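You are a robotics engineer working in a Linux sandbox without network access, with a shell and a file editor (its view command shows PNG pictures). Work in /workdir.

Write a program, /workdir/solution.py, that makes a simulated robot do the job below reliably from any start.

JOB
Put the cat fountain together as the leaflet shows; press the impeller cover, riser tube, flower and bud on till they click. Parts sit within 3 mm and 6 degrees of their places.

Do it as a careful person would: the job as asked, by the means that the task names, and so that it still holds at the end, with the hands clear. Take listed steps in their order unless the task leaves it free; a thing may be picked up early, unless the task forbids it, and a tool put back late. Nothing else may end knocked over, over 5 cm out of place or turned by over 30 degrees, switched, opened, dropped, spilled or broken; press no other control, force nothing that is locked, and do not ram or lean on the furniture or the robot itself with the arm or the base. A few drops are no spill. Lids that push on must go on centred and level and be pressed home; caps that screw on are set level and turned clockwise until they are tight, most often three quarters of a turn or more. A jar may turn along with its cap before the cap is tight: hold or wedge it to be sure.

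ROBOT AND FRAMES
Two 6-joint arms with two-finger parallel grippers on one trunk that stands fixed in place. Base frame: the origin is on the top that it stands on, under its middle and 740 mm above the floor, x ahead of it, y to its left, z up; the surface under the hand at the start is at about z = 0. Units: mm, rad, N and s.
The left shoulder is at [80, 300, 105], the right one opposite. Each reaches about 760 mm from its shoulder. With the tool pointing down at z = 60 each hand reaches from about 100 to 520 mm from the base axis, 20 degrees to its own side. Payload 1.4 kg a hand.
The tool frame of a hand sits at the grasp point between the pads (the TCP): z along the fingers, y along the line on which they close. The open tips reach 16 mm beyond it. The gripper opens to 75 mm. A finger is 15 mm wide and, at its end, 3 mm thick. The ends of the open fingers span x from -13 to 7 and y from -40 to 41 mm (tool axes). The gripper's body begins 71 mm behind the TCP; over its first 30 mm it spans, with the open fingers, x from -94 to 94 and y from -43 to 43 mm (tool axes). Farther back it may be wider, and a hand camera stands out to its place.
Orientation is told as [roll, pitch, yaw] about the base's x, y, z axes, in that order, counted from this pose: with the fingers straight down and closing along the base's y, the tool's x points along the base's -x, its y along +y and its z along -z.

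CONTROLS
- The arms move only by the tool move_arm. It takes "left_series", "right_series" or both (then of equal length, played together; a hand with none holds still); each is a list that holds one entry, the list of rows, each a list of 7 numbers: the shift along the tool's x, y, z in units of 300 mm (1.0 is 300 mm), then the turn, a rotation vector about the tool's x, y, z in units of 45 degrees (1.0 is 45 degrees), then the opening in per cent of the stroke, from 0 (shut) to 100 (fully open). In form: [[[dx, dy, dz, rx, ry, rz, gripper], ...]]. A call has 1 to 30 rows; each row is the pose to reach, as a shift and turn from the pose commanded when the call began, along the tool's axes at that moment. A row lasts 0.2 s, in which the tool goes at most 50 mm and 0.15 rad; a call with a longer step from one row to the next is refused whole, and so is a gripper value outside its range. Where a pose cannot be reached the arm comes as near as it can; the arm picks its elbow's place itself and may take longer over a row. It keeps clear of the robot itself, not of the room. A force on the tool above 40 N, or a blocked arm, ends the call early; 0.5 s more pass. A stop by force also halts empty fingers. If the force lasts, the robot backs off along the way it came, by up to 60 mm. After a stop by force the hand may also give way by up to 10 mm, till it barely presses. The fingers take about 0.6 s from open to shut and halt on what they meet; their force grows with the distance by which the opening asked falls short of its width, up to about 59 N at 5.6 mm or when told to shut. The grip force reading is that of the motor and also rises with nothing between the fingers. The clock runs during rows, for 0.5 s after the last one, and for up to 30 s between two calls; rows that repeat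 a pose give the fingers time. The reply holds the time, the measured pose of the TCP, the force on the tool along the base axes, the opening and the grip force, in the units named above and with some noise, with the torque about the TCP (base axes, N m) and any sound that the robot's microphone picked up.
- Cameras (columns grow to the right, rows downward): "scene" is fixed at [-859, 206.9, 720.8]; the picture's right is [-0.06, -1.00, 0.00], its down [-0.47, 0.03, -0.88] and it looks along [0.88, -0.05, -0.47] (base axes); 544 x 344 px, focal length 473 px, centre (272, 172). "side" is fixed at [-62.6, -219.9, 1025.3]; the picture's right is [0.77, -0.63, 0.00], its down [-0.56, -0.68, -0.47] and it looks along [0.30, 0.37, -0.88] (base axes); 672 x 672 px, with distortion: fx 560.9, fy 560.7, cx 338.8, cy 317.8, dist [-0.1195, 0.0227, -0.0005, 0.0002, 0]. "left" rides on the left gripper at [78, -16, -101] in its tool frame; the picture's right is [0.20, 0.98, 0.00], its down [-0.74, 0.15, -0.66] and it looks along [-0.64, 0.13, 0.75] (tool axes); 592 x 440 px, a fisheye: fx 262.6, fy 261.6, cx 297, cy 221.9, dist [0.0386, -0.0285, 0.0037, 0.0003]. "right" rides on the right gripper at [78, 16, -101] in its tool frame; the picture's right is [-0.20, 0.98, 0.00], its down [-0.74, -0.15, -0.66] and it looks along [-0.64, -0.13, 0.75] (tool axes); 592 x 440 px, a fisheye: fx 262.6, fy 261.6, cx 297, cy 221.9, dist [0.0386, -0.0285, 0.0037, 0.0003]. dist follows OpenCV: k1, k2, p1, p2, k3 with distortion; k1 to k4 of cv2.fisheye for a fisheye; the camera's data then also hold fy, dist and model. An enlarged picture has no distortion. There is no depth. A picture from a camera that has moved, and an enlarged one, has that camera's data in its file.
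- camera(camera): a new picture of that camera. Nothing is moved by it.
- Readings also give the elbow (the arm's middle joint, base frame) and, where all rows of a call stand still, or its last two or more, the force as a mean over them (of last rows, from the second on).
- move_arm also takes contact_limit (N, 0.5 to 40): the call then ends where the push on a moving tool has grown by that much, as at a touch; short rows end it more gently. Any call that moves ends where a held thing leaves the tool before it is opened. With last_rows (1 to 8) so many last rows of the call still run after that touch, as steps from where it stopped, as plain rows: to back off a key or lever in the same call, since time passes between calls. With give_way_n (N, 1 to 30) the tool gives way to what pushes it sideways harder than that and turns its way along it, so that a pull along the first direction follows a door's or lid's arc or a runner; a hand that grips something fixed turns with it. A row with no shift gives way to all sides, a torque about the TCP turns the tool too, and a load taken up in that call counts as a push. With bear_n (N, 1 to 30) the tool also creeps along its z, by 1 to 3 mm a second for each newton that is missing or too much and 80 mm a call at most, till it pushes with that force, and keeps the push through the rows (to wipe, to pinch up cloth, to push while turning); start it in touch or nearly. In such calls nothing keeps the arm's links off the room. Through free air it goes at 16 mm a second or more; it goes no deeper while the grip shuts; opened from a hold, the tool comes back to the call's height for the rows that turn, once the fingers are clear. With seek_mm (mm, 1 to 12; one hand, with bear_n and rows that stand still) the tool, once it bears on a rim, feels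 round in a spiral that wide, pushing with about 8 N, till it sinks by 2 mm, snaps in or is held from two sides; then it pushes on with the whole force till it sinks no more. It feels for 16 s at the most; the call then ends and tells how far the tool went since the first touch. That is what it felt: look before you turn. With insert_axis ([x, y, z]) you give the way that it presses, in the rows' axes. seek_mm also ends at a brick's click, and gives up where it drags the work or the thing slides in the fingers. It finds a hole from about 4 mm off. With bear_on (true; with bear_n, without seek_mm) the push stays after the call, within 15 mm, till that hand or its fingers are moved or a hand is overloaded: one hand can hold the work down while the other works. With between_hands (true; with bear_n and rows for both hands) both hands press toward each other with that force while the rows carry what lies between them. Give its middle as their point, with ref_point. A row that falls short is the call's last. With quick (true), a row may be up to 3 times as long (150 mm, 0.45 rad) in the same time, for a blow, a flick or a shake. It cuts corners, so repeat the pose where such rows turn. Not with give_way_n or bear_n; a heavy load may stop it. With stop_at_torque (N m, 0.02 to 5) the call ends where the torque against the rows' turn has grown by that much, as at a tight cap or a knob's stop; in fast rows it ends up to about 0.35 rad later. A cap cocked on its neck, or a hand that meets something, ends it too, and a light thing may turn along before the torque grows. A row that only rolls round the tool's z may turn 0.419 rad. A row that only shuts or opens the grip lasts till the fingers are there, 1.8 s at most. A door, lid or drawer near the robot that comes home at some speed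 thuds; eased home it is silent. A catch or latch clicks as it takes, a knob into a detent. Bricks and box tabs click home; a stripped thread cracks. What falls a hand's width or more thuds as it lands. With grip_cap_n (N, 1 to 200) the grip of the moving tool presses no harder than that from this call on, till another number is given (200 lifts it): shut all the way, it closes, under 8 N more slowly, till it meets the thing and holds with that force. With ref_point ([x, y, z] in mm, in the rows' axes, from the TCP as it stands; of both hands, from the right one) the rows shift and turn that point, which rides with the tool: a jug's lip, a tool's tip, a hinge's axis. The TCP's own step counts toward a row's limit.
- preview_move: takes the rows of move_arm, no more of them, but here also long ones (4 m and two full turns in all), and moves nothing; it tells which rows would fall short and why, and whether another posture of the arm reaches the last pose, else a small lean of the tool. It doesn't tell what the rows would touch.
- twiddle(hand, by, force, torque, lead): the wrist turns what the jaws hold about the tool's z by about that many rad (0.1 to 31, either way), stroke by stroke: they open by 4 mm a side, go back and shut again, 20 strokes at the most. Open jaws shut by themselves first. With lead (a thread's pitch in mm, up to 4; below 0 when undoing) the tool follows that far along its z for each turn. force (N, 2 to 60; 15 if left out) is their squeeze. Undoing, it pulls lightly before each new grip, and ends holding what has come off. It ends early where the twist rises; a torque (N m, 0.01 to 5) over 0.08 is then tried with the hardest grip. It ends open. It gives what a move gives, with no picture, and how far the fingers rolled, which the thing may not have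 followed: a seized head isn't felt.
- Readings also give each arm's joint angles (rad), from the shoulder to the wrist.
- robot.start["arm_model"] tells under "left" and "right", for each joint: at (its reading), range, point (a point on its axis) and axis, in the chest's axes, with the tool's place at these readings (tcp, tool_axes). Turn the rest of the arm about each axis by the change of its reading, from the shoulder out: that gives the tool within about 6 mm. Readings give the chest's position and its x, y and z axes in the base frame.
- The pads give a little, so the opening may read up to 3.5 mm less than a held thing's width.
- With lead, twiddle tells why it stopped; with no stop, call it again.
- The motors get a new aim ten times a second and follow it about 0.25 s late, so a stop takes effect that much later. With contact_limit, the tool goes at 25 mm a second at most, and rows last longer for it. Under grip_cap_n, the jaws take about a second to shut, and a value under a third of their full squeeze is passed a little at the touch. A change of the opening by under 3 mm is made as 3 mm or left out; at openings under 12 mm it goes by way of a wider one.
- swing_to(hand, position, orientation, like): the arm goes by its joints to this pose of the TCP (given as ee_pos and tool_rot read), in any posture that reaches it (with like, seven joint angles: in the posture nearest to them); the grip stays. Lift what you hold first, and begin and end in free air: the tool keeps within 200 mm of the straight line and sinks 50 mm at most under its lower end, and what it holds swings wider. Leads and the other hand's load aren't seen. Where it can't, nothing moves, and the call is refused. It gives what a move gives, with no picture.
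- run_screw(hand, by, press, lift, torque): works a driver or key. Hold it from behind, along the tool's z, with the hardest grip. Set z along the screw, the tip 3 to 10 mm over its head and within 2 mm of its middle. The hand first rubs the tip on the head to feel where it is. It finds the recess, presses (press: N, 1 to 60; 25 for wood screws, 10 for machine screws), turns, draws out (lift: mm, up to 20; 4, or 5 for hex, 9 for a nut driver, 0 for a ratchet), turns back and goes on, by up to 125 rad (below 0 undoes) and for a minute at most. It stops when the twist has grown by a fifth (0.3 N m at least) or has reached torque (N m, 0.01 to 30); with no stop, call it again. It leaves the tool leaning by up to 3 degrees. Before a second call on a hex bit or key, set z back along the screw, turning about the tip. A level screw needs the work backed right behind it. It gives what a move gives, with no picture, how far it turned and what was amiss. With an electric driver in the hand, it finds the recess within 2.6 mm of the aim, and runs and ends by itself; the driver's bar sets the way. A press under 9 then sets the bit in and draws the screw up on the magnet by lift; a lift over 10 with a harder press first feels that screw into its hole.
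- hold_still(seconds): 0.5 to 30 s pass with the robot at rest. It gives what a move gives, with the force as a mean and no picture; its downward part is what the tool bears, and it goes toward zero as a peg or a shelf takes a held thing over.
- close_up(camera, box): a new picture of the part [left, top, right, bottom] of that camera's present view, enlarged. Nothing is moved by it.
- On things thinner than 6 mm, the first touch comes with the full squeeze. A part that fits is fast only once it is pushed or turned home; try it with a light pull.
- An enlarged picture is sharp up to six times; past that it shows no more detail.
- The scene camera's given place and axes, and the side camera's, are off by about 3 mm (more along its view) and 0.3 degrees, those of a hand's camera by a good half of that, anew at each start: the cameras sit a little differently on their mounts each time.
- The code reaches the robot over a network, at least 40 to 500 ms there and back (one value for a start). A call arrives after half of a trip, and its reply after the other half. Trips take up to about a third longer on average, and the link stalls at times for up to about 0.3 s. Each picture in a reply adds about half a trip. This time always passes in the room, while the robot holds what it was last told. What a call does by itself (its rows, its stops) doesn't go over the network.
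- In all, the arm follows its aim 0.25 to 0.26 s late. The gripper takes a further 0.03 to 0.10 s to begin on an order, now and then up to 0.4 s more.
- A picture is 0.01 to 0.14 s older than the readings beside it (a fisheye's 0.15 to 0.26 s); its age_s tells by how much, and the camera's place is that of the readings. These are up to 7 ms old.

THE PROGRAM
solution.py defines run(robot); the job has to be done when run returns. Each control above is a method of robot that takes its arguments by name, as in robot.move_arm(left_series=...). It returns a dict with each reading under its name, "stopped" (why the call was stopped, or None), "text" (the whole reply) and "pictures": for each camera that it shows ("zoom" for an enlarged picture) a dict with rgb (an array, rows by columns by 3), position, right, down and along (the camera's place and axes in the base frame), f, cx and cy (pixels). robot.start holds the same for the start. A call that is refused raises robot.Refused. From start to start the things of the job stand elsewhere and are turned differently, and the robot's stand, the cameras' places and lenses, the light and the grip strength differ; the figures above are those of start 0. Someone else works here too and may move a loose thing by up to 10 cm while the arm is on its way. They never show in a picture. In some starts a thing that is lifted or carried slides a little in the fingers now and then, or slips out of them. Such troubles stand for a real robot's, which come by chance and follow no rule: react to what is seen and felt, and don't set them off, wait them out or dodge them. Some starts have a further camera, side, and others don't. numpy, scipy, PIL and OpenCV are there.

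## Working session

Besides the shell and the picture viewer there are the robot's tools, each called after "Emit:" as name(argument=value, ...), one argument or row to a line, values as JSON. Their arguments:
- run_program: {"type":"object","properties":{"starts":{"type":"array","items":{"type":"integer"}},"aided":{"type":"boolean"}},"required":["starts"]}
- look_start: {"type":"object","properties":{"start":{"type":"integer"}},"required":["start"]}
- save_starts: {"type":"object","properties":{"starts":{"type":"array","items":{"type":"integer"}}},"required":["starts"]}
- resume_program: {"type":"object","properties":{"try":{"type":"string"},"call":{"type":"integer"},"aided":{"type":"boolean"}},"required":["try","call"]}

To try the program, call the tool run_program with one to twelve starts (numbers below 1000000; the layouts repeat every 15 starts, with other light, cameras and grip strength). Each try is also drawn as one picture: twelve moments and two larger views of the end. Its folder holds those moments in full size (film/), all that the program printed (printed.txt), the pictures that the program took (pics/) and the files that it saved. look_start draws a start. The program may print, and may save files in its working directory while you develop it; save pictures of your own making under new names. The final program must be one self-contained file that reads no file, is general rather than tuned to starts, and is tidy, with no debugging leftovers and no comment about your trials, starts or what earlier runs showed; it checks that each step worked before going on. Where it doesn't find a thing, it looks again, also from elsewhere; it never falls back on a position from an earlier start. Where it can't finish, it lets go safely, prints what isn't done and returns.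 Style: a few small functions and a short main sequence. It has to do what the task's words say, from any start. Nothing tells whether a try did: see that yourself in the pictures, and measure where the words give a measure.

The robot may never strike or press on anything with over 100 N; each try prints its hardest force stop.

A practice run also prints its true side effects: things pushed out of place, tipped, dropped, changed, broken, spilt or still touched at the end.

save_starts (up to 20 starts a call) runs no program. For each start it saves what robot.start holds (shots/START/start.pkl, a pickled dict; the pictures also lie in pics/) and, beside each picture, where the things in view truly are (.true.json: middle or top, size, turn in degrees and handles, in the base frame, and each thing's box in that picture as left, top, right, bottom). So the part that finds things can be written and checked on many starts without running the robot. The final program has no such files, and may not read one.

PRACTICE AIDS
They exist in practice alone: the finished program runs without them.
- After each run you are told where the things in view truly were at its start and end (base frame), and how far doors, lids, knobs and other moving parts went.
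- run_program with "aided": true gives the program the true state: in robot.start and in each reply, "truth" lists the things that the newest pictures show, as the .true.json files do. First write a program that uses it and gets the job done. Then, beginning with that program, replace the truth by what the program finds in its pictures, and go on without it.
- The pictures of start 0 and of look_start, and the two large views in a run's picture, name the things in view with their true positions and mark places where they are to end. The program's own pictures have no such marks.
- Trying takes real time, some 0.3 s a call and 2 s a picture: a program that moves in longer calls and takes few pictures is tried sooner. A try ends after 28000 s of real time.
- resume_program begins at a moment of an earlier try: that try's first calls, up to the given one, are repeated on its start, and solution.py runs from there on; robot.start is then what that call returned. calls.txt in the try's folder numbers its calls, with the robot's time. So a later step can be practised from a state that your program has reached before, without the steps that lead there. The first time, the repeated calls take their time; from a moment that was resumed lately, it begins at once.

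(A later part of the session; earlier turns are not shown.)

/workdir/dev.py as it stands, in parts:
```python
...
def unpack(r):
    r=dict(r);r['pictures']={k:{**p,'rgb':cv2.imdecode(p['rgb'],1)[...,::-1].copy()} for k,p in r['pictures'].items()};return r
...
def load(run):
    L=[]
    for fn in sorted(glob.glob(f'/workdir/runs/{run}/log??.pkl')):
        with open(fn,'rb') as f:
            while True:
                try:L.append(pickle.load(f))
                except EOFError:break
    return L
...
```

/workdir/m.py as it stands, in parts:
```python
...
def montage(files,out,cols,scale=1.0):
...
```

Emit:
run_program(
  starts=[30],
  aided=true,
)

```text
start 30: the program ran to its end; ended at 98 s after 46 calls; force stops 0; side effects: none; picture: runs/010_start30/film.png
truly, at the start (base frame, mm): fountain basin middle [325.0, 162.0, 48.0], turned 81.0 degrees; fountain pump middle [599.0, 182.0, 22.0], turned -67.0 degrees; pump impeller middle [403.0, 12.0, 14.0], turned 173.0 degrees; sponge sleeve middle [678.0, 407.0, 12.0], turned -2.0 degrees; filter deck middle [503.0, 331.0, 11.0], turned -130.0 degrees; carbon filter middle [205.0, -207.0, 8.0], turned 1.0 degrees; carbon filter middle [-3.0, -149.0, 8.0], turned 156.0 degrees; drinking dish middle [141.0, -64.0, 13.0], turned -135.0 degrees; impeller cover middle [496.0, 84.0, 11.0], turned -98.0 degrees; riser tube middle [273.0, -149.0, 53.0], turned -123.0 degrees; flower spout middle [763.0, 460.0, 15.0], turned -174.0 degrees; flower bud middle [217.0, -287.0, 9.0], turned -126.0 degrees; drying stand middle [290.0, -122.0, 12.0], turned -123.0 degrees; leaflet middle [652.0, -2.0, 133.0], turned -143.0 degrees
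truly, at the end (base frame, mm): fountain basin middle [325.0, 162.0, 48.0], turned 81.0 degrees; fountain pump middle [599.0, 182.0, 22.0], turned -67.0 degrees; pump impeller middle [403.0, 12.0, 14.0], turned 173.0 degrees; sponge sleeve middle [678.0, 407.0, 12.0], turned -2.0 degrees; filter deck middle [503.0, 331.0, 11.0], turned -130.0 degrees; carbon filter middle [205.0, -207.0, 8.0], turned 1.0 degrees; carbon filter middle [-3.0, -149.0, 8.0], turned 156.0 degrees; drinking dish middle [141.0, -64.0, 13.0], turned -135.0 degrees; impeller cover middle [496.0, 84.0, 11.0], turned -98.0 degrees; riser tube middle [273.0, -149.0, 53.0], turned -123.0 degrees; flower spout middle [763.0, 460.0, 15.0], turned -174.0 degrees; flower bud middle [217.0, -287.0, 9.0], turned -126.0 degrees; drying stand middle [290.0, -122.0, 12.0], turned -123.0 degrees
left (0, -0.1, -0.2, -0.15, 0, 0) [ -1.01  -5.41  16.05 -16.67  -6.82   6.26] None
left (-0.55, 0.5, -1.08, -0.12, 0.21, 1.9) [-11.46   5.32 -26.62  13.64   6.52   5.78] None
[[ -4.07  -8.45 -14.26 -12.14 -16.51 -16.66]
 [  8.16  10.12  12.97  10.98  15.17   7.  ]]
right (-0.55, 0.5, -1.08, -0.12, 0.21, 1.9) [  9.49 -32.21  46.47 -23.74  -1.28  -2.51] None
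[[ -8.    -9.37 -16.27 -14.55 -15.43 -11.86]
 [  8.65   9.68  14.83  11.36  13.9   13.6 ]]
```

Emit:
run_program(
  starts=[31,32,33,34,35,36,37,38,39,40,43,44],
  aided=true,
)

```text
start 31: the program ran to its end; ended at 90 s after 46 calls; force stops 0; side effects: none; picture: runs/011_start31/film.png
truly, at the start (base frame, mm): fountain basin middle [314.0, 285.0, 48.0], turned 146.0 degrees; fountain pump middle [552.0, 226.0, 22.0], turned 173.0 degrees; pump impeller middle [87.0, -39.0, 14.0], turned -170.0 degrees; sponge sleeve middle [565.0, 337.0, 12.0], turned -45.0 degrees; filter deck middle [582.0, 535.0, 11.0], turned -145.0 degrees; carbon filter middle [323.0, -210.0, 8.0], turned 81.0 degrees; carbon filter middle [169.0, -203.0, 8.0], turned 122.0 degrees; drinking dish middle [194.0, 95.0, 13.0], turned -146.0 degrees; impeller cover middle [672.0, 436.0, 11.0], turned 4.0 degrees; riser tube middle [347.0, 36.0, 53.0], turned -137.0 degrees; flower spout middle [667.0, 331.0, 15.0], turned 114.0 degrees; flower bud middle [46.0, -127.0, 9.0], turned -147.0 degrees; drying stand middle [370.0, 58.0, 12.0], turned -137.0 degrees; leaflet middle [616.0, 40.0, 133.0], turned -132.0 degrees
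truly, at the end (base frame, mm): fountain basin middle [314.0, 285.0, 48.0], turned 146.0 degrees; fountain pump middle [552.0, 226.0, 22.0], turned 173.0 degrees; pump impeller middle [87.0, -39.0, 14.0], turned -170.0 degrees; sponge sleeve middle [565.0, 337.0, 12.0], turned -45.0 degrees; filter deck middle [582.0, 535.0, 11.0], turned -145.0 degrees; carbon filter middle [323.0, -210.0, 8.0], turned 81.0 degrees; carbon filter middle [169.0, -203.0, 8.0], turned 122.0 degrees; drinking dish middle [194.0, 95.0, 13.0], turned -146.0 degrees; impeller cover middle [672.0, 436.0, 11.0], turned 4.0 degrees; riser tube middle [347.0, 36.0, 53.0], turned -137.0 degrees; flower spout middle [667.0, 331.0, 15.0], turned 114.0 degrees; flower bud middle [46.0, -127.0, 9.0], turned -147.0 degrees; drying stand middle [370.0, 58.0, 12.0], turned -137.0 degrees
left (-0.55, 0.5, -1.08, -0.12, 0.21, 1.9) [-10.68  19.5  -61.75  27.64   6.16   6.59] None
left (-0.89, -0.03, 0.06, -0.28, 0.37, 1.6) [  1.58 -12.78   6.09  -2.81  -4.31  -2.07] None
[[ -8.9  -12.92 -14.61 -18.   -10.46  -7.83]
 [  4.92   5.93  14.64  11.92  15.34   9.02]]
right (0, -0.1, -0.2, -0.15, 0, 0) [-3.43 11.02 -7.42 12.32  6.64 -0.97] None
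right (-0.55, 0.5, -1.08, -0.12, 0.21, 1.9) [  9.09 -18.07  20.21 -11.2   -3.69 -11.92] None
[[ -4.39  -7.63 -20.87  -8.25 -12.6   -9.63]
 [  3.17  13.39  10.04  13.95  14.65   8.1 ]]

start 32: the program ran to its end; ended at 91 s after 46 calls; force stops 0; side effects: none; picture: runs/011_start32/film.png
truly, at the start (base frame, mm): fountain basin middle [306.0, 280.0, 48.0], turned 172.0 degrees; fountain pump middle [395.0, 437.0, 22.0], turned -47.0 degrees; pump impeller middle [578.0, -160.0, 14.0], turned 124.0 degrees; sponge sleeve middle [200.0, 621.0, 12.0], turned -177.0 degrees; filter deck middle [246.0, 467.0, 11.0], turned -180.0 degrees; carbon filter middle [295.0, -135.0, 8.0], turned 170.0 degrees; carbon filter middle [330.0, -239.0, 8.0], turned 143.0 degrees; drinking dish middle [208.0, 28.0, 13.0], turned -68.0 degrees; impeller cover middle [316.0, 573.0, 11.0], turned -91.0 degrees; riser tube middle [494.0, 13.0, 53.0], turned -58.0 degrees; flower spout middle [412.0, 748.0, 15.0], turned 9.0 degrees; flower bud middle [500.0, -91.0, 9.0], turned 78.0 degrees; leaflet middle [601.0, 358.0, 133.0], turned -87.0 degrees; drying stand middle [477.0, 40.0, 12.0], turned -58.0 degrees
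truly, at the end (base frame, mm): fountain basin middle [306.0, 280.0, 48.0], turned 172.0 degrees; fountain pump middle [395.0, 437.0, 22.0], turned -47.0 degrees; pump impeller middle [578.0, -160.0, 14.0], turned 124.0 degrees; sponge sleeve middle [200.0, 621.0, 12.0], turned -177.0 degrees; filter deck middle [246.0, 467.0, 11.0], turned -180.0 degrees; carbon filter middle [295.0, -135.0, 8.0], turned 170.0 degrees; carbon filter middle [330.0, -239.0, 8.0], turned 143.0 degrees; drinking dish middle [208.0, 28.0, 13.0], turned -68.0 degrees; impeller cover middle [316.0, 573.0, 11.0], turned -91.0 degrees; riser tube middle [494.0, 13.0, 53.0], turned -58.0 degrees; flower spout middle [412.0, 748.0, 15.0], turned 9.0 degrees; flower bud middle [500.0, -91.0, 9.0], turned 78.0 degrees; leaflet middle [601.0, 358.0, 133.0], turned -87.0 degrees; drying stand middle [477.0, 40.0, 12.0], turned -58.0 degrees
left (-0.76, -0.2, 0.25, -0.2, 0.67, -1.9) [ -4.74   0.49   1.88  -6.81  -8.42 -15.78] None
[[ -5.2  -10.45 -16.11 -12.9  -13.94 -12.7 ]
 [  9.79   9.86  14.26  10.75  14.19   9.24]]
right (-0.55, 0.5, -1.08, -0.12, 0.21, 1.9) [  1.79 -25.43  40.47 -13.71   0.45   0.55] None
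[[ -4.37 -11.89 -16.93 -15.07 -12.08 -11.36]
 [  5.63  11.99  16.09  12.05  11.88  10.34]]

start 33: the program ran to its end; ended at 103 s after 46 calls; force stops 0; side effects: none; picture: runs/011_start33/film.png
truly, at the start (base frame, mm): fountain basin middle [231.0, 143.0, 48.0], turned -1.0 degrees; fountain pump middle [429.0, 106.0, 22.0], turned 95.0 degrees; pump impeller middle [422.0, 211.0, 14.0], turned 131.0 degrees; sponge sleeve middle [343.0, 558.0, 12.0], turned -5.0 degrees; filter deck middle [300.0, 386.0, 11.0], turned -86.0 degrees; carbon filter middle [527.0, -46.0, 8.0], turned -74.0 degrees; carbon filter middle [509.0, -184.0, 8.0], turned -79.0 degrees; drinking dish middle [256.0, -113.0, 13.0], turned -100.0 degrees; impeller cover middle [176.0, 279.0, 11.0], turned 29.0 degrees; riser tube middle [411.0, -107.0, 53.0], turned -96.0 degrees; flower spout middle [173.0, 593.0, 15.0], turned 30.0 degrees; flower bud middle [498.0, -328.0, 9.0], turned -49.0 degrees; leaflet middle [609.0, 269.0, 133.0], turned -92.0 degrees; drying stand middle [414.0, -75.0, 12.0], turned -96.0 degrees
truly, at the end (base frame, mm): fountain basin middle [231.0, 143.0, 48.0], turned -1.0 degrees; fountain pump middle [429.0, 106.0, 22.0], turned 95.0 degrees; pump impeller middle [422.0, 211.0, 14.0], turned 131.0 degrees; sponge sleeve middle [343.0, 558.0, 12.0], turned -5.0 degrees; filter deck middle [300.0, 386.0, 11.0], turned -86.0 degrees; carbon filter middle [527.0, -46.0, 8.0], turned -74.0 degrees; carbon filter middle [509.0, -184.0, 8.0], turned -79.0 degrees; drinking dish middle [256.0, -113.0, 13.0], turned -100.0 degrees; impeller cover middle [176.0, 279.0, 11.0], turned 29.0 degrees; riser tube middle [411.0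, -107.0, 53.0], turned -96.0 degrees; flower spout middle [173.0, 593.0, 15.0], turned 30.0 degrees; flower bud middle [498.0, -328.0, 9.0], turned -49.0 degrees; drying stand middle [414.0, -75.0, 12.0], turned -96.0 degrees; leaflet middle [609.0, 269.0, 133.0], turned -92.0 degrees
left (0, -0.1, -0.2, -0.15, 0, 0) [ -0.15   2.8    8.15 -13.3   -3.27   3.09] None
left (-0.76, -0.2, 0.25, -0.2, 0.67, -1.9) [  2.8    8.93 -12.08  -2.52 -12.6    0.63] None
left (-0.55, 0.5, -1.08, -0.12, 0.21, 1.9) [ -2.52 -14.43   5.13  -3.48  -0.34   2.51] None
[[ -9.64 -14.96 -14.51 -15.18 -16.16 -12.84]
 [  8.03  12.24  12.83  13.07  17.64  12.63]]
right (-0.76, -0.2, 0.25, -0.2, 0.67, -1.9) [ -4.98  -1.45   1.21  -6.07   6.58 -15.42] None
right (-0.55, 0.5, -1.08, -0.12, 0.21, 1.9) [ 15.   17.  -38.8  -1.8  -6.2  -9. ] None
[[ -7.77 -12.22 -12.32 -11.98 -13.73  -9.45]
 [  9.91   8.95  14.97   5.68  13.29  12.55]]

start 34: the program ran to its end; ended at 81 s after 46 calls; force stops 0; side effects: none; picture: runs/011_start34/film.png
truly, at the start (base frame, mm): fountain basin middle [315.0, 275.0, 48.0], turned -29.0 degrees; fountain pump middle [485.0, 234.0, 22.0], turned -90.0 degrees; pump impeller middle [217.0, -167.0, 14.0], turned 62.0 degrees; sponge sleeve middle [505.0, 670.0, 12.0], turned 23.0 degrees; filter deck middle [203.0, 564.0, 11.0], turned 6.0 degrees; carbon filter middle [509.0, -58.0, 8.0], turned -160.0 degrees; carbon filter middle [484.0, -167.0, 8.0], turned -48.0 degrees; drinking dish middle [292.0, -6.0, 13.0], turned -88.0 degrees; impeller cover middle [406.0, 541.0, 11.0], turned -145.0 degrees; riser tube middle [462.0, 70.0, 53.0], turned -95.0 degrees; flower spout middle [407.0, 646.0, 15.0], turned -112.0 degrees;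 flower bud middle [268.0, -247.0, 9.0], turned -172.0 degrees; drying stand middle [465.0, 102.0, 12.0], turned -95.0 degrees; leaflet middle [687.0, 346.0, 133.0], turned -96.0 degrees
truly, at the end (base frame, mm): fountain basin middle [315.0, 275.0, 48.0], turned -29.0 degrees; fountain pump middle [485.0, 234.0, 22.0], turned -90.0 degrees; pump impeller middle [217.0, -167.0, 14.0], turned 62.0 degrees; sponge sleeve middle [505.0, 670.0, 12.0], turned 23.0 degrees; filter deck middle [203.0, 564.0, 11.0], turned 6.0 degrees; carbon filter middle [509.0, -58.0, 8.0], turned -160.0 degrees; carbon filter middle [484.0, -167.0, 8.0], turned -48.0 degrees; drinking dish middle [292.0, -6.0, 13.0], turned -88.0 degrees; impeller cover middle [406.0, 541.0, 11.0], turned -145.0 degrees; riser tube middle [462.0, 70.0, 53.0], turned -95.0 degrees; flower spout middle [407.0, 646.0, 15.0], turned -112.0 degrees; flower bud middle [268.0, -247.0, 9.0], turned -172.0 degrees; drying stand middle [465.0, 102.0, 12.0], turned -95.0 degrees
left (0, -0.1, -0.2, -0.15, 0, 0) [-10.77  14.78  -5.92  10.65  -4.99  -7.86] None
left (-0.76, -0.2, 0.25, -0.2, 0.67, -1.9) [-10.13   6.5   -4.76   4.27  -2.73  16.55] None
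left (-0.55, 0.5, -1.08, -0.12, 0.21, 1.9) [ -7.8    5.23 -53.96  16.45   4.06  10.45] None
[[ -2.88 -11.93 -15.68 -16.54 -13.41  -9.3 ]
 [  1.86   3.9   15.36   9.34  13.9   11.56]]
right (0.6, -0.47, 0.28, -0.31, 0.1, -1.1) [-14.43   2.63  -1.44  -0.64  10.86  15.68] None
right (-0.76, -0.2, 0.25, -0.2, 0.67, -1.9) [-8.26 -1.3   0.21 -3.12 10.28 15.74] None
right (-0.34, -0.26, 0.07, -0.23, 0.26, 1.2) [-2.49 -8.29 12.61 -2.89  1.57  3.18] None
right (-0.55, 0.5, -1.08, -0.12, 0.21, 1.9) [ 10.37 -29.07  37.65 -21.8   -1.08  -2.78] None
right (-0.83, -0.06, 0, -0.3, -0.27, 1.85) [ 14.33  -5.67  -3.58  11.57  -3.83 -11.21] None
right (-0.89, -0.03, 0.06, -0.28, 0.37, 1.6) [ 3.09  0.7  -3.   18.82  0.21  0.49] None
[[ -2.1  -12.57 -20.37 -12.95 -15.77  -8.37]
 [  2.38  13.88  15.3   10.59  15.13   8.42]]

start 35: the program ran to its end; ended at 89 s after 46 calls; force stops 0; side effects: none; picture: runs/011_start35/film.png
truly, at the start (base frame, mm): fountain basin middle [214.0, 209.0, 48.0], turned -98.0 degrees; fountain pump middle [460.0, 369.0, 22.0], turned 25.0 degrees; pump impeller middle [382.0, 245.0, 14.0], turned 31.0 degrees; sponge sleeve middle [403.0, 685.0, 12.0], turned 78.0 degrees; filter deck middle [308.0, 443.0, 11.0], turned -97.0 degrees; carbon filter middle [408.0, -161.0, 8.0], turned -43.0 degrees; carbon filter middle [360.0, -275.0, 8.0], turned -1.0 degrees; drinking dish middle [164.0, -12.0, 13.0], turned -10.0 degrees; impeller cover middle [413.0, 297.0, 11.0], turned -152.0 degrees; riser tube middle [416.0, 3.0, 53.0], turned -75.0 degrees; flower spout middle [298.0, 592.0, 15.0], turned -20.0 degrees; flower bud middle [334.0, -159.0, 9.0], turned 126.0 degrees; leaflet middle [628.0, 274.0, 133.0], turned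 -93.0 degrees; drying stand middle [408.0, 34.0, 12.0], turned -75.0 degrees
truly, at the end (base frame, mm): fountain basin middle [214.0, 209.0, 48.0], turned -98.0 degrees; fountain pump middle [460.0, 369.0, 22.0], turned 25.0 degrees; pump impeller middle [382.0, 245.0, 14.0], turned 31.0 degrees; filter deck middle [308.0, 443.0, 11.0], turned -97.0 degrees; carbon filter middle [408.0, -161.0, 8.0], turned -43.0 degrees; carbon filter middle [360.0, -275.0, 8.0], turned -1.0 degrees; drinking dish middle [164.0, -12.0, 13.0], turned -10.0 degrees; impeller cover middle [413.0, 297.0, 11.0], turned -152.0 degrees; riser tube middle [416.0, 3.0, 53.0], turned -75.0 degrees; flower spout middle [298.0, 592.0, 15.0], turned -20.0 degrees; flower bud middle [334.0, -159.0, 9.0], turned 126.0 degrees; drying stand middle [408.0, 34.0, 12.0], turned -75.0 degrees; leaflet middle [628.0, 274.0, 133.0], turned -93.0 degrees
left (0, -0.1, -0.2, -0.15, 0, 0) [  8.34  12.62 -21.23  13.6   -1.38   2.26] None
left (-0.55, 0.5, -1.08, -0.12, 0.21, 1.9) [ -1.17 -34.04  47.61 -28.74  -1.7    1.05] None
[[ -6.62 -11.89 -16.65 -12.02 -15.45 -15.09]
 [ 10.07  12.07  14.31   8.49  16.78  11.25]]
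right (0, -0.1, -0.2, -0.15, 0, 0) [ -0.58  12.28 -15.25  13.35   1.98  -4.49] None
right (0.6, -0.47, 0.28, -0.31, 0.1, -1.1) [-3.42 -5.4  18.11 -8.21  3.62  4.59] None
right (0.16, -0.33, -0.27, -0.12, 0.17, -1.9) [  5.57   0.27  13.92 -13.47  -7.81  -9.83] None
right (-0.55, 0.5, -1.08, -0.12, 0.21, 1.9) [  3.03  30.09 -79.35  36.17   5.88  -2.71] None
right (-0.83, -0.06, 0, -0.3, -0.27, 1.85) [-6.09 13.76 -6.94  8.53  5.44  5.01] None
[[ -1.12 -11.02 -11.   -10.26 -12.35 -14.5 ]
 [  8.91  10.11  15.02   8.74   6.68   6.81]]

start 36: the program ran to its end; ended at 79 s after 46 calls; force stops 0; side effects: none; picture: runs/011_start36/film.png
truly, at the start (base frame, mm): fountain basin middle [298.0, 79.0, 48.0], turned -118.0 degrees; fountain pump middle [479.0, 201.0, 22.0], turned 126.0 degrees; pump impeller middle [476.0, 35.0, 14.0], turned -68.0 degrees; sponge sleeve middle [436.0, 378.0, 12.0], turned 93.0 degrees; filter deck middle [280.0, 313.0, 11.0], turned 9.0 degrees; carbon filter middle [278.0, -413.0, 8.0], turned 22.0 degrees; carbon filter middle [517.0, -301.0, 8.0], turned -13.0 degrees; drinking dish middle [319.0, -167.0, 13.0], turned -86.0 degrees; impeller cover middle [464.0, 297.0, 11.0], turned -162.0 degrees; riser tube middle [483.0, -175.0, 53.0], turned -90.0 degrees; flower spout middle [333.0, 524.0, 15.0], turned -92.0 degrees; flower bud middle [246.0, -307.0, 9.0], turned 97.0 degrees; drying stand middle [483.0, -143.0, 12.0], turned -90.0 degrees; leaflet middle [675.0, 41.0, 133.0], turned -100.0 degrees
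truly, at the end (base frame, mm): fountain basin middle [298.0, 79.0, 48.0], turned -118.0 degrees; fountain pump middle [479.0, 201.0, 22.0], turned 126.0 degrees; pump impeller middle [476.0, 35.0, 14.0], turned -68.0 degrees; sponge sleeve middle [436.0, 378.0, 12.0], turned 93.0 degrees; filter deck middle [280.0, 313.0, 11.0], turned 9.0 degrees; carbon filter middle [278.0, -413.0, 8.0], turned 22.0 degrees; carbon filter middle [517.0, -301.0, 8.0], turned -13.0 degrees; drinking dish middle [319.0, -167.0, 13.0], turned -86.0 degrees; impeller cover middle [464.0, 297.0, 11.0], turned -162.0 degrees; riser tube middle [483.0, -175.0, 53.0], turned -90.0 degrees; flower spout middle [333.0, 524.0, 15.0], turned -92.0 degrees; flower bud middle [246.0, -307.0, 9.0], turned 97.0 degrees; drying stand middle [483.0, -143.0, 12.0], turned -90.0 degrees
left (0.16, -0.33, -0.27, -0.12, 0.17, -1.9) [  3.17   7.48   4.26 -12.12  -1.12  -2.98] None
left (-0.55, 0.5, -1.08, -0.12, 0.21, 1.9) [-12.6   11.05 -42.55   6.51   3.98   3.84] None
left (-0.83, -0.06, 0, -0.3, -0.27, 1.85) [  8.11   8.83 -13.33  12.72  -2.72  -7.99] None
[[ -7.12 -11.12 -15.92 -17.39 -13.39 -10.99]
 [  8.38   8.97  11.85  16.44  13.07   7.92]]
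right (0.6, -0.47, 0.28, -0.31, 0.1, -1.1) [-14.35   3.5   -8.39   2.39   7.42   9.36] None
right (-0.55, 0.5, -1.08, -0.12, 0.21, 1.9) [  4.76  -8.98   9.07 -12.87  -1.95  -3.48] None
right (-0.83, -0.06, 0, -0.3, -0.27, 1.85) [ 3.42 -4.12 12.6  -5.34 -7.83 -5.74] None
[[ -6.04  -8.94 -15.43 -12.39 -11.1   -8.59]
 [  4.19   9.04  17.04  11.38  13.67   9.99]]

start 37: the program ran to its end; ended at 92 s after 46 calls; force stops 0; side effects: none; picture: runs/011_start37/film.png
truly, at the start (base frame, mm): fountain basin middle [328.0, -218.0, 48.0], turned 26.0 degrees; fountain pump middle [510.0, -12.0, 22.0], turned -155.0 degrees; pump impeller middle [500.0, -221.0, 14.0], turned 151.0 degrees; sponge sleeve middle [319.0, 238.0, 12.0], turned 58.0 degrees; filter deck middle [189.0, 30.0, 11.0], turned 153.0 degrees; carbon filter middle [585.0, -669.0, 8.0], turned -15.0 degrees; carbon filter middle [525.0, -334.0, 8.0], turned 152.0 degrees; drinking dish middle [212.0, -467.0, 13.0], turned 77.0 degrees; impeller cover middle [372.0, 43.0, 11.0], turned -140.0 degrees; riser tube middle [456.0, -486.0, 53.0], turned -52.0 degrees; flower spout middle [588.0, 147.0, 15.0], turned 129.0 degrees; flower bud middle [422.0, -641.0, 9.0], turned -5.0 degrees; drying stand middle [437.0, -460.0, 12.0], turned -52.0 degrees
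truly, at the end (base frame, mm): fountain basin middle [328.0, -218.0, 48.0], turned 26.0 degrees; fountain pump middle [510.0, -12.0, 22.0], turned -155.0 degrees; pump impeller middle [500.0, -221.0, 14.0], turned 151.0 degrees; sponge sleeve middle [319.0, 238.0, 12.0], turned 58.0 degrees; filter deck middle [189.0, 30.0, 11.0], turned 153.0 degrees; carbon filter middle [585.0, -669.0, 8.0], turned -15.0 degrees; carbon filter middle [525.0, -334.0, 8.0], turned 152.0 degrees; drinking dish middle [212.0, -467.0, 13.0], turned 77.0 degrees; impeller cover middle [372.0, 43.0, 11.0], turned -140.0 degrees; riser tube middle [456.0, -486.0, 53.0], turned -52.0 degrees; flower spout middle [588.0, 147.0, 15.0], turned 129.0 degrees; flower bud middle [422.0, -641.0, 9.0], turned -5.0 degrees; drying stand middle [437.0, -460.0, 12.0], turned -52.0 degrees
left (0.16, -0.33, -0.27, -0.12, 0.17, -1.9) [ -0.94   1.99  10.94 -12.27  -0.21   0.14] None
left (-0.55, 0.5, -1.08, -0.12, 0.21, 1.9) [-11.89 -23.32  35.96 -22.26   1.89  16.7 ] None
[[ -6.02 -13.4  -24.07 -12.54 -10.86  -9.27]
 [  4.4   14.75  14.5    9.75  12.22   9.05]]
right (0.6, -0.47, 0.28, -0.31, 0.1, -1.1) [ 12.29  -8.21  12.08  -2.99 -10.6   -4.89] None
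right (0.16, -0.33, -0.27, -0.12, 0.17, -1.9) [ 4.96 -2.69 16.66 -7.04  0.19  1.84] None
right (-0.76, -0.2, 0.25, -0.2, 0.67, -1.9) [  6.97   4.24  15.03 -17.67   8.41 -20.72] None
right (-0.55, 0.5, -1.08, -0.12, 0.21, 1.9) [  2.31  16.51 -57.3   32.68   2.49   7.81] None
right (-0.89, -0.03, 0.06, -0.28, 0.37, 1.6) [  1.51   1.54 -15.08  10.35  -1.86  -1.65] None
[[ -8.92 -12.34 -15.24 -13.34 -15.01 -11.17]
 [  4.58   5.92  19.25   5.73  12.92  13.82]]

start 38: the program ran to its end; ended at 89 s after 46 calls; force stops 0; side effects: none; picture: runs/011_start38/film.png
truly, at the start (base frame, mm): fountain basin middle [385.0, 182.0, 48.0], turned -139.0 degrees; fountain pump middle [612.0, 215.0, 22.0], turned -29.0 degrees; pump impeller middle [597.0, 145.0, 14.0], turned -48.0 degrees; sponge sleeve middle [757.0, 545.0, 12.0], turned -78.0 degrees; filter deck middle [475.0, 426.0, 11.0], turned -13.0 degrees; carbon filter middle [190.0, -246.0, 8.0], turned 149.0 degrees; carbon filter middle [19.0, -167.0, 8.0], turned -153.0 degrees; drinking dish middle [167.0, 64.0, 13.0], turned -140.0 degrees; impeller cover middle [488.0, 71.0, 11.0], turned 22.0 degrees; riser tube middle [280.0, -81.0, 53.0], turned -132.0 degrees; flower spout middle [617.0, 502.0, 15.0], turned 131.0 degrees; flower bud middle [538.0, 22.0, 9.0], turned 156.0 degrees; drying stand middle [302.0, -58.0, 12.0], turned -132.0 degrees; leaflet middle [745.0, 29.0, 133.0], turned -136.0 degrees
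truly, at the end (base frame, mm): fountain basin middle [385.0, 182.0, 48.0], turned -139.0 degrees; fountain pump middle [612.0, 215.0, 22.0], turned -29.0 degrees; pump impeller middle [597.0, 145.0, 14.0], turned -48.0 degrees; sponge sleeve middle [757.0, 545.0, 12.0], turned -78.0 degrees; filter deck middle [475.0, 426.0, 11.0], turned -13.0 degrees; carbon filter middle [190.0, -246.0, 8.0], turned 149.0 degrees; carbon filter middle [19.0, -167.0, 8.0], turned -153.0 degrees; drinking dish middle [167.0, 64.0, 13.0], turned -140.0 degrees; impeller cover middle [488.0, 71.0, 11.0], turned 22.0 degrees; riser tube middle [280.0, -81.0, 53.0], turned -132.0 degrees; flower spout middle [617.0, 502.0, 15.0], turned 131.0 degrees; flower bud middle [538.0, 22.0, 9.0], turned 156.0 degrees; drying stand middle [302.0, -58.0, 12.0], turned -132.0 degrees
left (0, -0.1, -0.2, -0.15, 0, 0) [ -2.26   3.61   5.06 -13.23   6.23   2.94] None
left (-0.55, 0.5, -1.08, -0.12, 0.21, 1.9) [ -4.07 -21.22  16.2   -9.85   3.83   0.98] None
left (-0.83, -0.06, 0, -0.3, -0.27, 1.85) [ -8.39   4.88  10.57 -13.84   5.58  11.27] None
left (-0.89, -0.03, 0.06, -0.28, 0.37, 1.6) [ -0.47   2.03 -13.97  11.43   3.62   1.44] None
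[[ -0.22 -11.75 -22.9  -10.35 -14.87 -11.61]
 [  4.65  10.71  13.38  14.21  12.76  12.21]]
right (0, -0.1, -0.2, -0.15, 0, 0) [  0.71   5.5   11.31 -16.22   3.93  -4.21] None
right (-0.76, -0.2, 0.25, -0.2, 0.67, -1.9) [ 3.59  0.96  6.45 -9.67  1.36 17.26] None
[[ -7.4  -10.53 -19.33  -9.53 -12.82  -7.28]
 [  7.36  10.98  17.84   6.67  11.    10.37]]

start 39: the program ran to its end; ended at 83 s after 46 calls; force stops 0; side effects: none; picture: runs/011_start39/film.png
truly, at the start (base frame, mm): fountain basin middle [333.0, 74.0, 48.0], turned -39.0 degrees; fountain pump middle [233.0, 213.0, 22.0], turned 61.0 degrees; pump impeller middle [399.0, -83.0, 14.0], turned 61.0 degrees; sponge sleeve middle [597.0, 260.0, 12.0], turned -38.0 degrees; filter deck middle [352.0, 360.0, 11.0], turned -6.0 degrees; carbon filter middle [195.0, -276.0, 8.0], turned 64.0 degrees; carbon filter middle [14.0, -165.0, 8.0], turned -19.0 degrees; drinking dish middle [154.0, -46.0, 13.0], turned -130.0 degrees; impeller cover middle [460.0, 118.0, 11.0], turned -38.0 degrees; riser tube middle [251.0, -143.0, 53.0], turned -127.0 degrees; flower spout middle [729.0, 285.0, 15.0], turned -34.0 degrees; flower bud middle [133.0, -343.0, 9.0], turned -118.0 degrees; drying stand middle [270.0, -117.0, 12.0], turned -127.0 degrees; leaflet middle [572.0, -107.0, 133.0], turned -133.0 degrees
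truly, at the end (base frame, mm): fountain basin middle [333.0, 74.0, 48.0], turned -39.0 degrees; fountain pump middle [233.0, 213.0, 22.0], turned 61.0 degrees; pump impeller middle [399.0, -83.0, 14.0], turned 61.0 degrees; sponge sleeve middle [597.0, 260.0, 12.0], turned -38.0 degrees; filter deck middle [352.0, 360.0, 11.0], turned -6.0 degrees; carbon filter middle [195.0, -276.0, 8.0], turned 64.0 degrees; carbon filter middle [14.0, -165.0, 8.0], turned -19.0 degrees; drinking dish middle [154.0, -46.0, 13.0], turned -130.0 degrees; riser tube middle [251.0, -143.0, 53.0], turned -127.0 degrees; flower spout middle [729.0, 285.0, 15.0], turned -34.0 degrees; flower bud middle [133.0, -343.0, 9.0], turned -118.0 degrees; drying stand middle [270.0, -117.0, 12.0], turned -127.0 degrees; leaflet middle [572.0, -107.0, 133.0], turned -133.0 degrees
left (0.6, -0.47, 0.28, -0.31, 0.1, -1.1) [ -1.76 -13.36  14.11  -1.93  -0.98   1.78] None
left (0.16, -0.33, -0.27, -0.12, 0.17, -1.9) [ -2.63   1.91  13.13 -11.69  -0.68   0.28] None
[[ -2.92  -9.31 -18.13 -15.78 -12.82  -7.72]
 [  2.56  14.19  12.53  13.4   15.66  11.2 ]]
right (0.16, -0.33, -0.27, -0.12, 0.17, -1.9) [-1.14 12.58 -9.22 -0.67  6.41  9.24] None
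right (0.6, -0.3, 0.2, -0.2, -0.6, 1.85) [ -0.16   2.52  -9.41  13.89 -10.4    1.75] None
right (-0.55, 0.5, -1.08, -0.12, 0.21, 1.9) [ 11.28 -33.49  53.49 -18.24  -1.89  -8.44] None
[[ -3.15 -10.91 -20.14 -13.28 -13.47 -12.12]
 [  7.52  10.14  17.65  11.62  13.48   9.64]]

start 40: the program ran to its end; ended at 78 s after 46 calls; force stops 0; side effects: none; picture: runs/011_start40/film.png
truly, at the start (base frame, mm): fountain basin middle [394.0, 152.0, 48.0], turned 36.0 degrees; fountain pump middle [587.0, 516.0, 22.0], turned 19.0 degrees; pump impeller middle [476.0, -51.0, 14.0], turned -90.0 degrees; sponge sleeve middle [719.0, 282.0, 12.0], turned 148.0 degrees; filter deck middle [454.0, 403.0, 11.0], turned -64.0 degrees; carbon filter middle [137.0, -77.0, 8.0], turned 152.0 degrees; carbon filter middle [199.0, -146.0, 8.0], turned -84.0 degrees; drinking dish middle [216.0, 29.0, 13.0], turned -49.0 degrees; impeller cover middle [596.0, 272.0, 11.0], turned 107.0 degrees; riser tube middle [314.0, -87.0, 53.0], turned -136.0 degrees; flower spout middle [818.0, 459.0, 15.0], turned 116.0 degrees; flower bud middle [48.0, -75.0, 9.0], turned -84.0 degrees; drying stand middle [337.0, -64.0, 12.0], turned -136.0 degrees; leaflet middle [747.0, 53.0, 133.0], turned -135.0 degrees
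truly, at the end (base frame, mm): fountain basin middle [394.0, 152.0, 48.0], turned 36.0 degrees; fountain pump middle [587.0, 516.0, 22.0], turned 19.0 degrees; pump impeller middle [476.0, -51.0, 14.0], turned -90.0 degrees; sponge sleeve middle [719.0, 282.0, 12.0], turned 148.0 degrees; filter deck middle [454.0, 403.0, 11.0], turned -64.0 degrees; carbon filter middle [137.0, -77.0, 8.0], turned 152.0 degrees; carbon filter middle [199.0, -146.0, 8.0], turned -84.0 degrees; drinking dish middle [216.0, 29.0, 13.0], turned -49.0 degrees; impeller cover middle [596.0, 272.0, 11.0], turned 107.0 degrees; riser tube middle [314.0, -87.0, 53.0], turned -136.0 degrees; flower spout middle [818.0, 459.0, 15.0], turned 116.0 degrees; flower bud middle [48.0, -75.0, 9.0], turned -84.0 degrees; drying stand middle [337.0, -64.0, 12.0], turned -136.0 degrees
left (0, -0.1, -0.2, -0.15, 0, 0) [ -1.73   7.93 -15.24   0.03   3.42  -0.72] None
left (-0.76, -0.2, 0.25, -0.2, 0.67, -1.9) [ -1.87   0.94  11.45 -10.65  -6.99  20.76] None
left (0.6, -0.3, 0.2, -0.2, -0.6, 1.85) [ 15.09   2.36  -1.99  12.96   0.78 -15.04] None
left (-0.55, 0.5, -1.08, -0.12, 0.21, 1.9) [-10.28 -18.63  24.8  -15.22   5.04   1.27] None
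left (-0.89, -0.03, 0.06, -0.28, 0.37, 1.6) [-10.32   2.3   -2.95   9.24   3.19  12.76] None
[[ -1.81 -11.83 -14.38 -14.58 -16.15 -14.37]
 [  7.51  12.32  14.9    8.66  12.2   10.4 ]]
right (0, -0.1, -0.2, -0.15, 0, 0) [  7.44  10.13  -4.55  -7.35   5.05 -12.02] None
right (0.6, -0.47, 0.28, -0.31, 0.1, -1.1) [ 12.25  -3.63  -2.71  13.05  -7.23 -11.41] None
right (0.16, -0.33, -0.27, -0.12, 0.17, -1.9) [ -4.35  -2.96  17.26 -17.     4.41   4.75] None
right (-0.76, -0.2, 0.25, -0.2, 0.67, -1.9) [ -2.1    5.47   9.89 -23.     3.34   8.86] None
right (-0.34, -0.26, 0.07, -0.23, 0.26, 1.2) [-7.51 -7.1  12.54 -5.84  0.14  3.1 ] None
right (0.6, -0.3, 0.2, -0.2, -0.6, 1.85) [-11.93  -2.18   3.5    9.18   4.99  12.62] None
right (-0.55, 0.5, -1.08, -0.12, 0.21, 1.9) [  8.59 -11.94  18.62  -8.31   4.31  -3.28] None
[[ -6.46 -13.29 -18.94 -10.67 -14.32  -9.58]
 [  5.8   11.17  11.31  12.57  12.28   8.2 ]]

start 43: the program ran to its end; ended at 83 s after 46 calls; force stops 0; side effects: none; picture: runs/011_start43/film.png
truly, at the start (base frame, mm): fountain basin middle [218.0, 212.0, 48.0], turned 179.0 degrees; fountain pump middle [375.0, 491.0, 22.0], turned 77.0 degrees; pump impeller middle [389.0, 328.0, 14.0], turned 160.0 degrees; sponge sleeve middle [391.0, 609.0, 12.0], turned 39.0 degrees; filter deck middle [189.0, 493.0, 11.0], turned 129.0 degrees; carbon filter middle [648.0, 14.0, 8.0], turned -148.0 degrees; carbon filter middle [600.0, -70.0, 8.0], turned -162.0 degrees; drinking dish middle [182.0, -1.0, 13.0], turned -85.0 degrees; impeller cover middle [419.0, 681.0, 11.0], turned -148.0 degrees; riser tube middle [369.0, 48.0, 53.0], turned -98.0 degrees; flower spout middle [287.0, 698.0, 15.0], turned 23.0 degrees; flower bud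 middle [425.0, -92.0, 9.0], turned -74.0 degrees; leaflet middle [608.0, 352.0, 133.0], turned -85.0 degrees; drying stand middle [374.0, 80.0, 12.0], turned -98.0 degrees
truly, at the end (base frame, mm): fountain basin middle [218.0, 212.0, 48.0], turned 179.0 degrees; fountain pump middle [375.0, 491.0, 22.0], turned 77.0 degrees; pump impeller middle [389.0, 328.0, 14.0], turned 160.0 degrees; sponge sleeve middle [391.0, 609.0, 12.0], turned 39.0 degrees; filter deck middle [189.0, 493.0, 11.0], turned 129.0 degrees; carbon filter middle [648.0, 14.0, 8.0], turned -148.0 degrees; carbon filter middle [600.0, -70.0, 8.0], turned -162.0 degrees; drinking dish middle [182.0, -1.0, 13.0], turned -85.0 degrees; impeller cover middle [419.0, 681.0, 11.0], turned -148.0 degrees; riser tube middle [369.0, 48.0, 53.0], turned -98.0 degrees; flower spout middle [287.0, 698.0, 15.0], turned 23.0 degrees; flower bud middle [425.0, -92.0, 9.0], turned -74.0 degrees; drying stand middle [374.0, 80.0, 12.0], turned -98.0 degrees; leaflet middle [608.0, 352.0, 133.0], turned -85.0 degrees
left (-0.76, -0.2, 0.25, -0.2, 0.67, -1.9) [  1.57   2.93   4.31  -8.23  -0.88 -15.77] None
left (-0.55, 0.5, -1.08, -0.12, 0.21, 1.9) [ -4.03 -25.47  37.32 -18.21  -1.28  -4.08] None
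[[ -9.18 -13.99 -22.78 -12.45 -13.34 -11.36]
 [ 13.37  10.93  15.89  11.43  14.64   8.69]]
right (-0.76, -0.2, 0.25, -0.2, 0.67, -1.9) [13.68  4.06  9.13 -3.54 -3.41 -3.88] None
right (-0.6, -0.2, 0, -0.15, -0.3, -0.3) [14.12  0.43 -1.99  3.66 -7.38 -6.86] None
right (-0.55, 0.5, -1.08, -0.12, 0.21, 1.9) [ 9.1  -9.32 -7.47 15.62  0.97 -4.87] None
[[ -6.84  -9.06 -15.25 -12.61 -14.63  -7.93]
 [  8.37  11.03  12.89  13.12  14.96   8.51]]

start 44: the program ran to its end; ended at 81 s after 46 calls; force stops 0; side effects: none; picture: runs/011_start44/film.png
truly, at the start (base frame, mm): fountain basin middle [423.0, 232.0, 48.0], turned 47.0 degrees; fountain pump middle [608.0, 254.0, 22.0], turned 52.0 degrees; pump impeller middle [419.0, -102.0, 14.0], turned 82.0 degrees; sponge sleeve middle [727.0, 289.0, 12.0], turned -167.0 degrees; filter deck middle [477.0, 519.0, 11.0], turned -171.0 degrees; carbon filter middle [155.0, -137.0, 8.0], turned -175.0 degrees; carbon filter middle [397.0, -247.0, 8.0], turned -1.0 degrees; drinking dish middle [244.0, 56.0, 13.0], turned -120.0 degrees; impeller cover middle [497.0, 95.0, 11.0], turned 87.0 degrees; riser tube middle [337.0, -78.0, 53.0], turned -123.0 degrees; flower spout middle [749.0, 479.0, 15.0], turned 50.0 degrees; flower bud middle [108.0, 122.0, 9.0], turned -136.0 degrees; drying stand middle [355.0, -51.0, 12.0], turned -123.0 degrees; leaflet middle [689.0, 3.0, 133.0], turned -132.0 degrees
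truly, at the end (base frame, mm): fountain basin middle [423.0, 232.0, 48.0], turned 47.0 degrees; fountain pump middle [608.0, 254.0, 22.0], turned 52.0 degrees; pump impeller middle [419.0, -102.0, 14.0], turned 82.0 degrees; sponge sleeve middle [727.0, 289.0, 12.0], turned -167.0 degrees; filter deck middle [477.0, 519.0, 11.0], turned -171.0 degrees; carbon filter middle [155.0, -137.0, 8.0], turned -175.0 degrees; carbon filter middle [397.0, -247.0, 8.0], turned -1.0 degrees; drinking dish middle [244.0, 56.0, 13.0], turned -120.0 degrees; impeller cover middle [497.0, 95.0, 11.0], turned 87.0 degrees; riser tube middle [337.0, -78.0, 53.0], turned -123.0 degrees; flower spout middle [749.0, 479.0, 15.0], turned 50.0 degrees; flower bud middle [108.0, 122.0, 9.0], turned -136.0 degrees; drying stand middle [355.0, -51.0, 12.0], turned -123.0 degrees
left (-0.55, 0.5, -1.08, -0.12, 0.21, 1.9) [ -4.04 -13.44   7.46  -4.7    1.97  -2.74] None
left (-0.83, -0.06, 0, -0.3, -0.27, 1.85) [ -7.87   6.91 -10.22   6.42   7.9   12.22] None
[[ -2.43 -10.99 -15.58 -14.09 -14.66 -14.73]
 [  9.17  10.7   17.02   9.42  10.97   8.98]]
right (0, -0.1, -0.2, -0.15, 0, 0) [-8.65 -5.64 18.8   2.34  8.75  8.03] None
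right (0.16, -0.33, -0.27, -0.12, 0.17, -1.9) [ 14.51   7.39   1.05  -1.04  -4.86 -11.4 ] None
right (-0.76, -0.2, 0.25, -0.2, 0.67, -1.9) [ 2.4   5.83  0.67  0.95  8.68 14.64] None
right (-0.55, 0.5, -1.08, -0.12, 0.21, 1.9) [  7.52 -15.66  30.32 -18.78  -2.7    0.09] None
[[-10.67 -13.71 -22.    -9.05 -11.22 -11.58]
 [  3.21  11.5   15.84  11.18  15.28  14.7 ]]
```

```bash
cd /workdir && python3 - <<'E'
import dev;from m import montage
L=dev.load('010_start30')
montage([p['rgb'][...,::-1] for n,k,r in L[1:] for p in dev.unpack(r)['pictures'].values()],'v/a.png',5,.62)
E
du -sh runs/010_start30; ls runs/010_start30
```

```text
15M	runs/010_start30
calls.txt
film
film.png
log00.pkl
pics
printed.txt
solution.py
```

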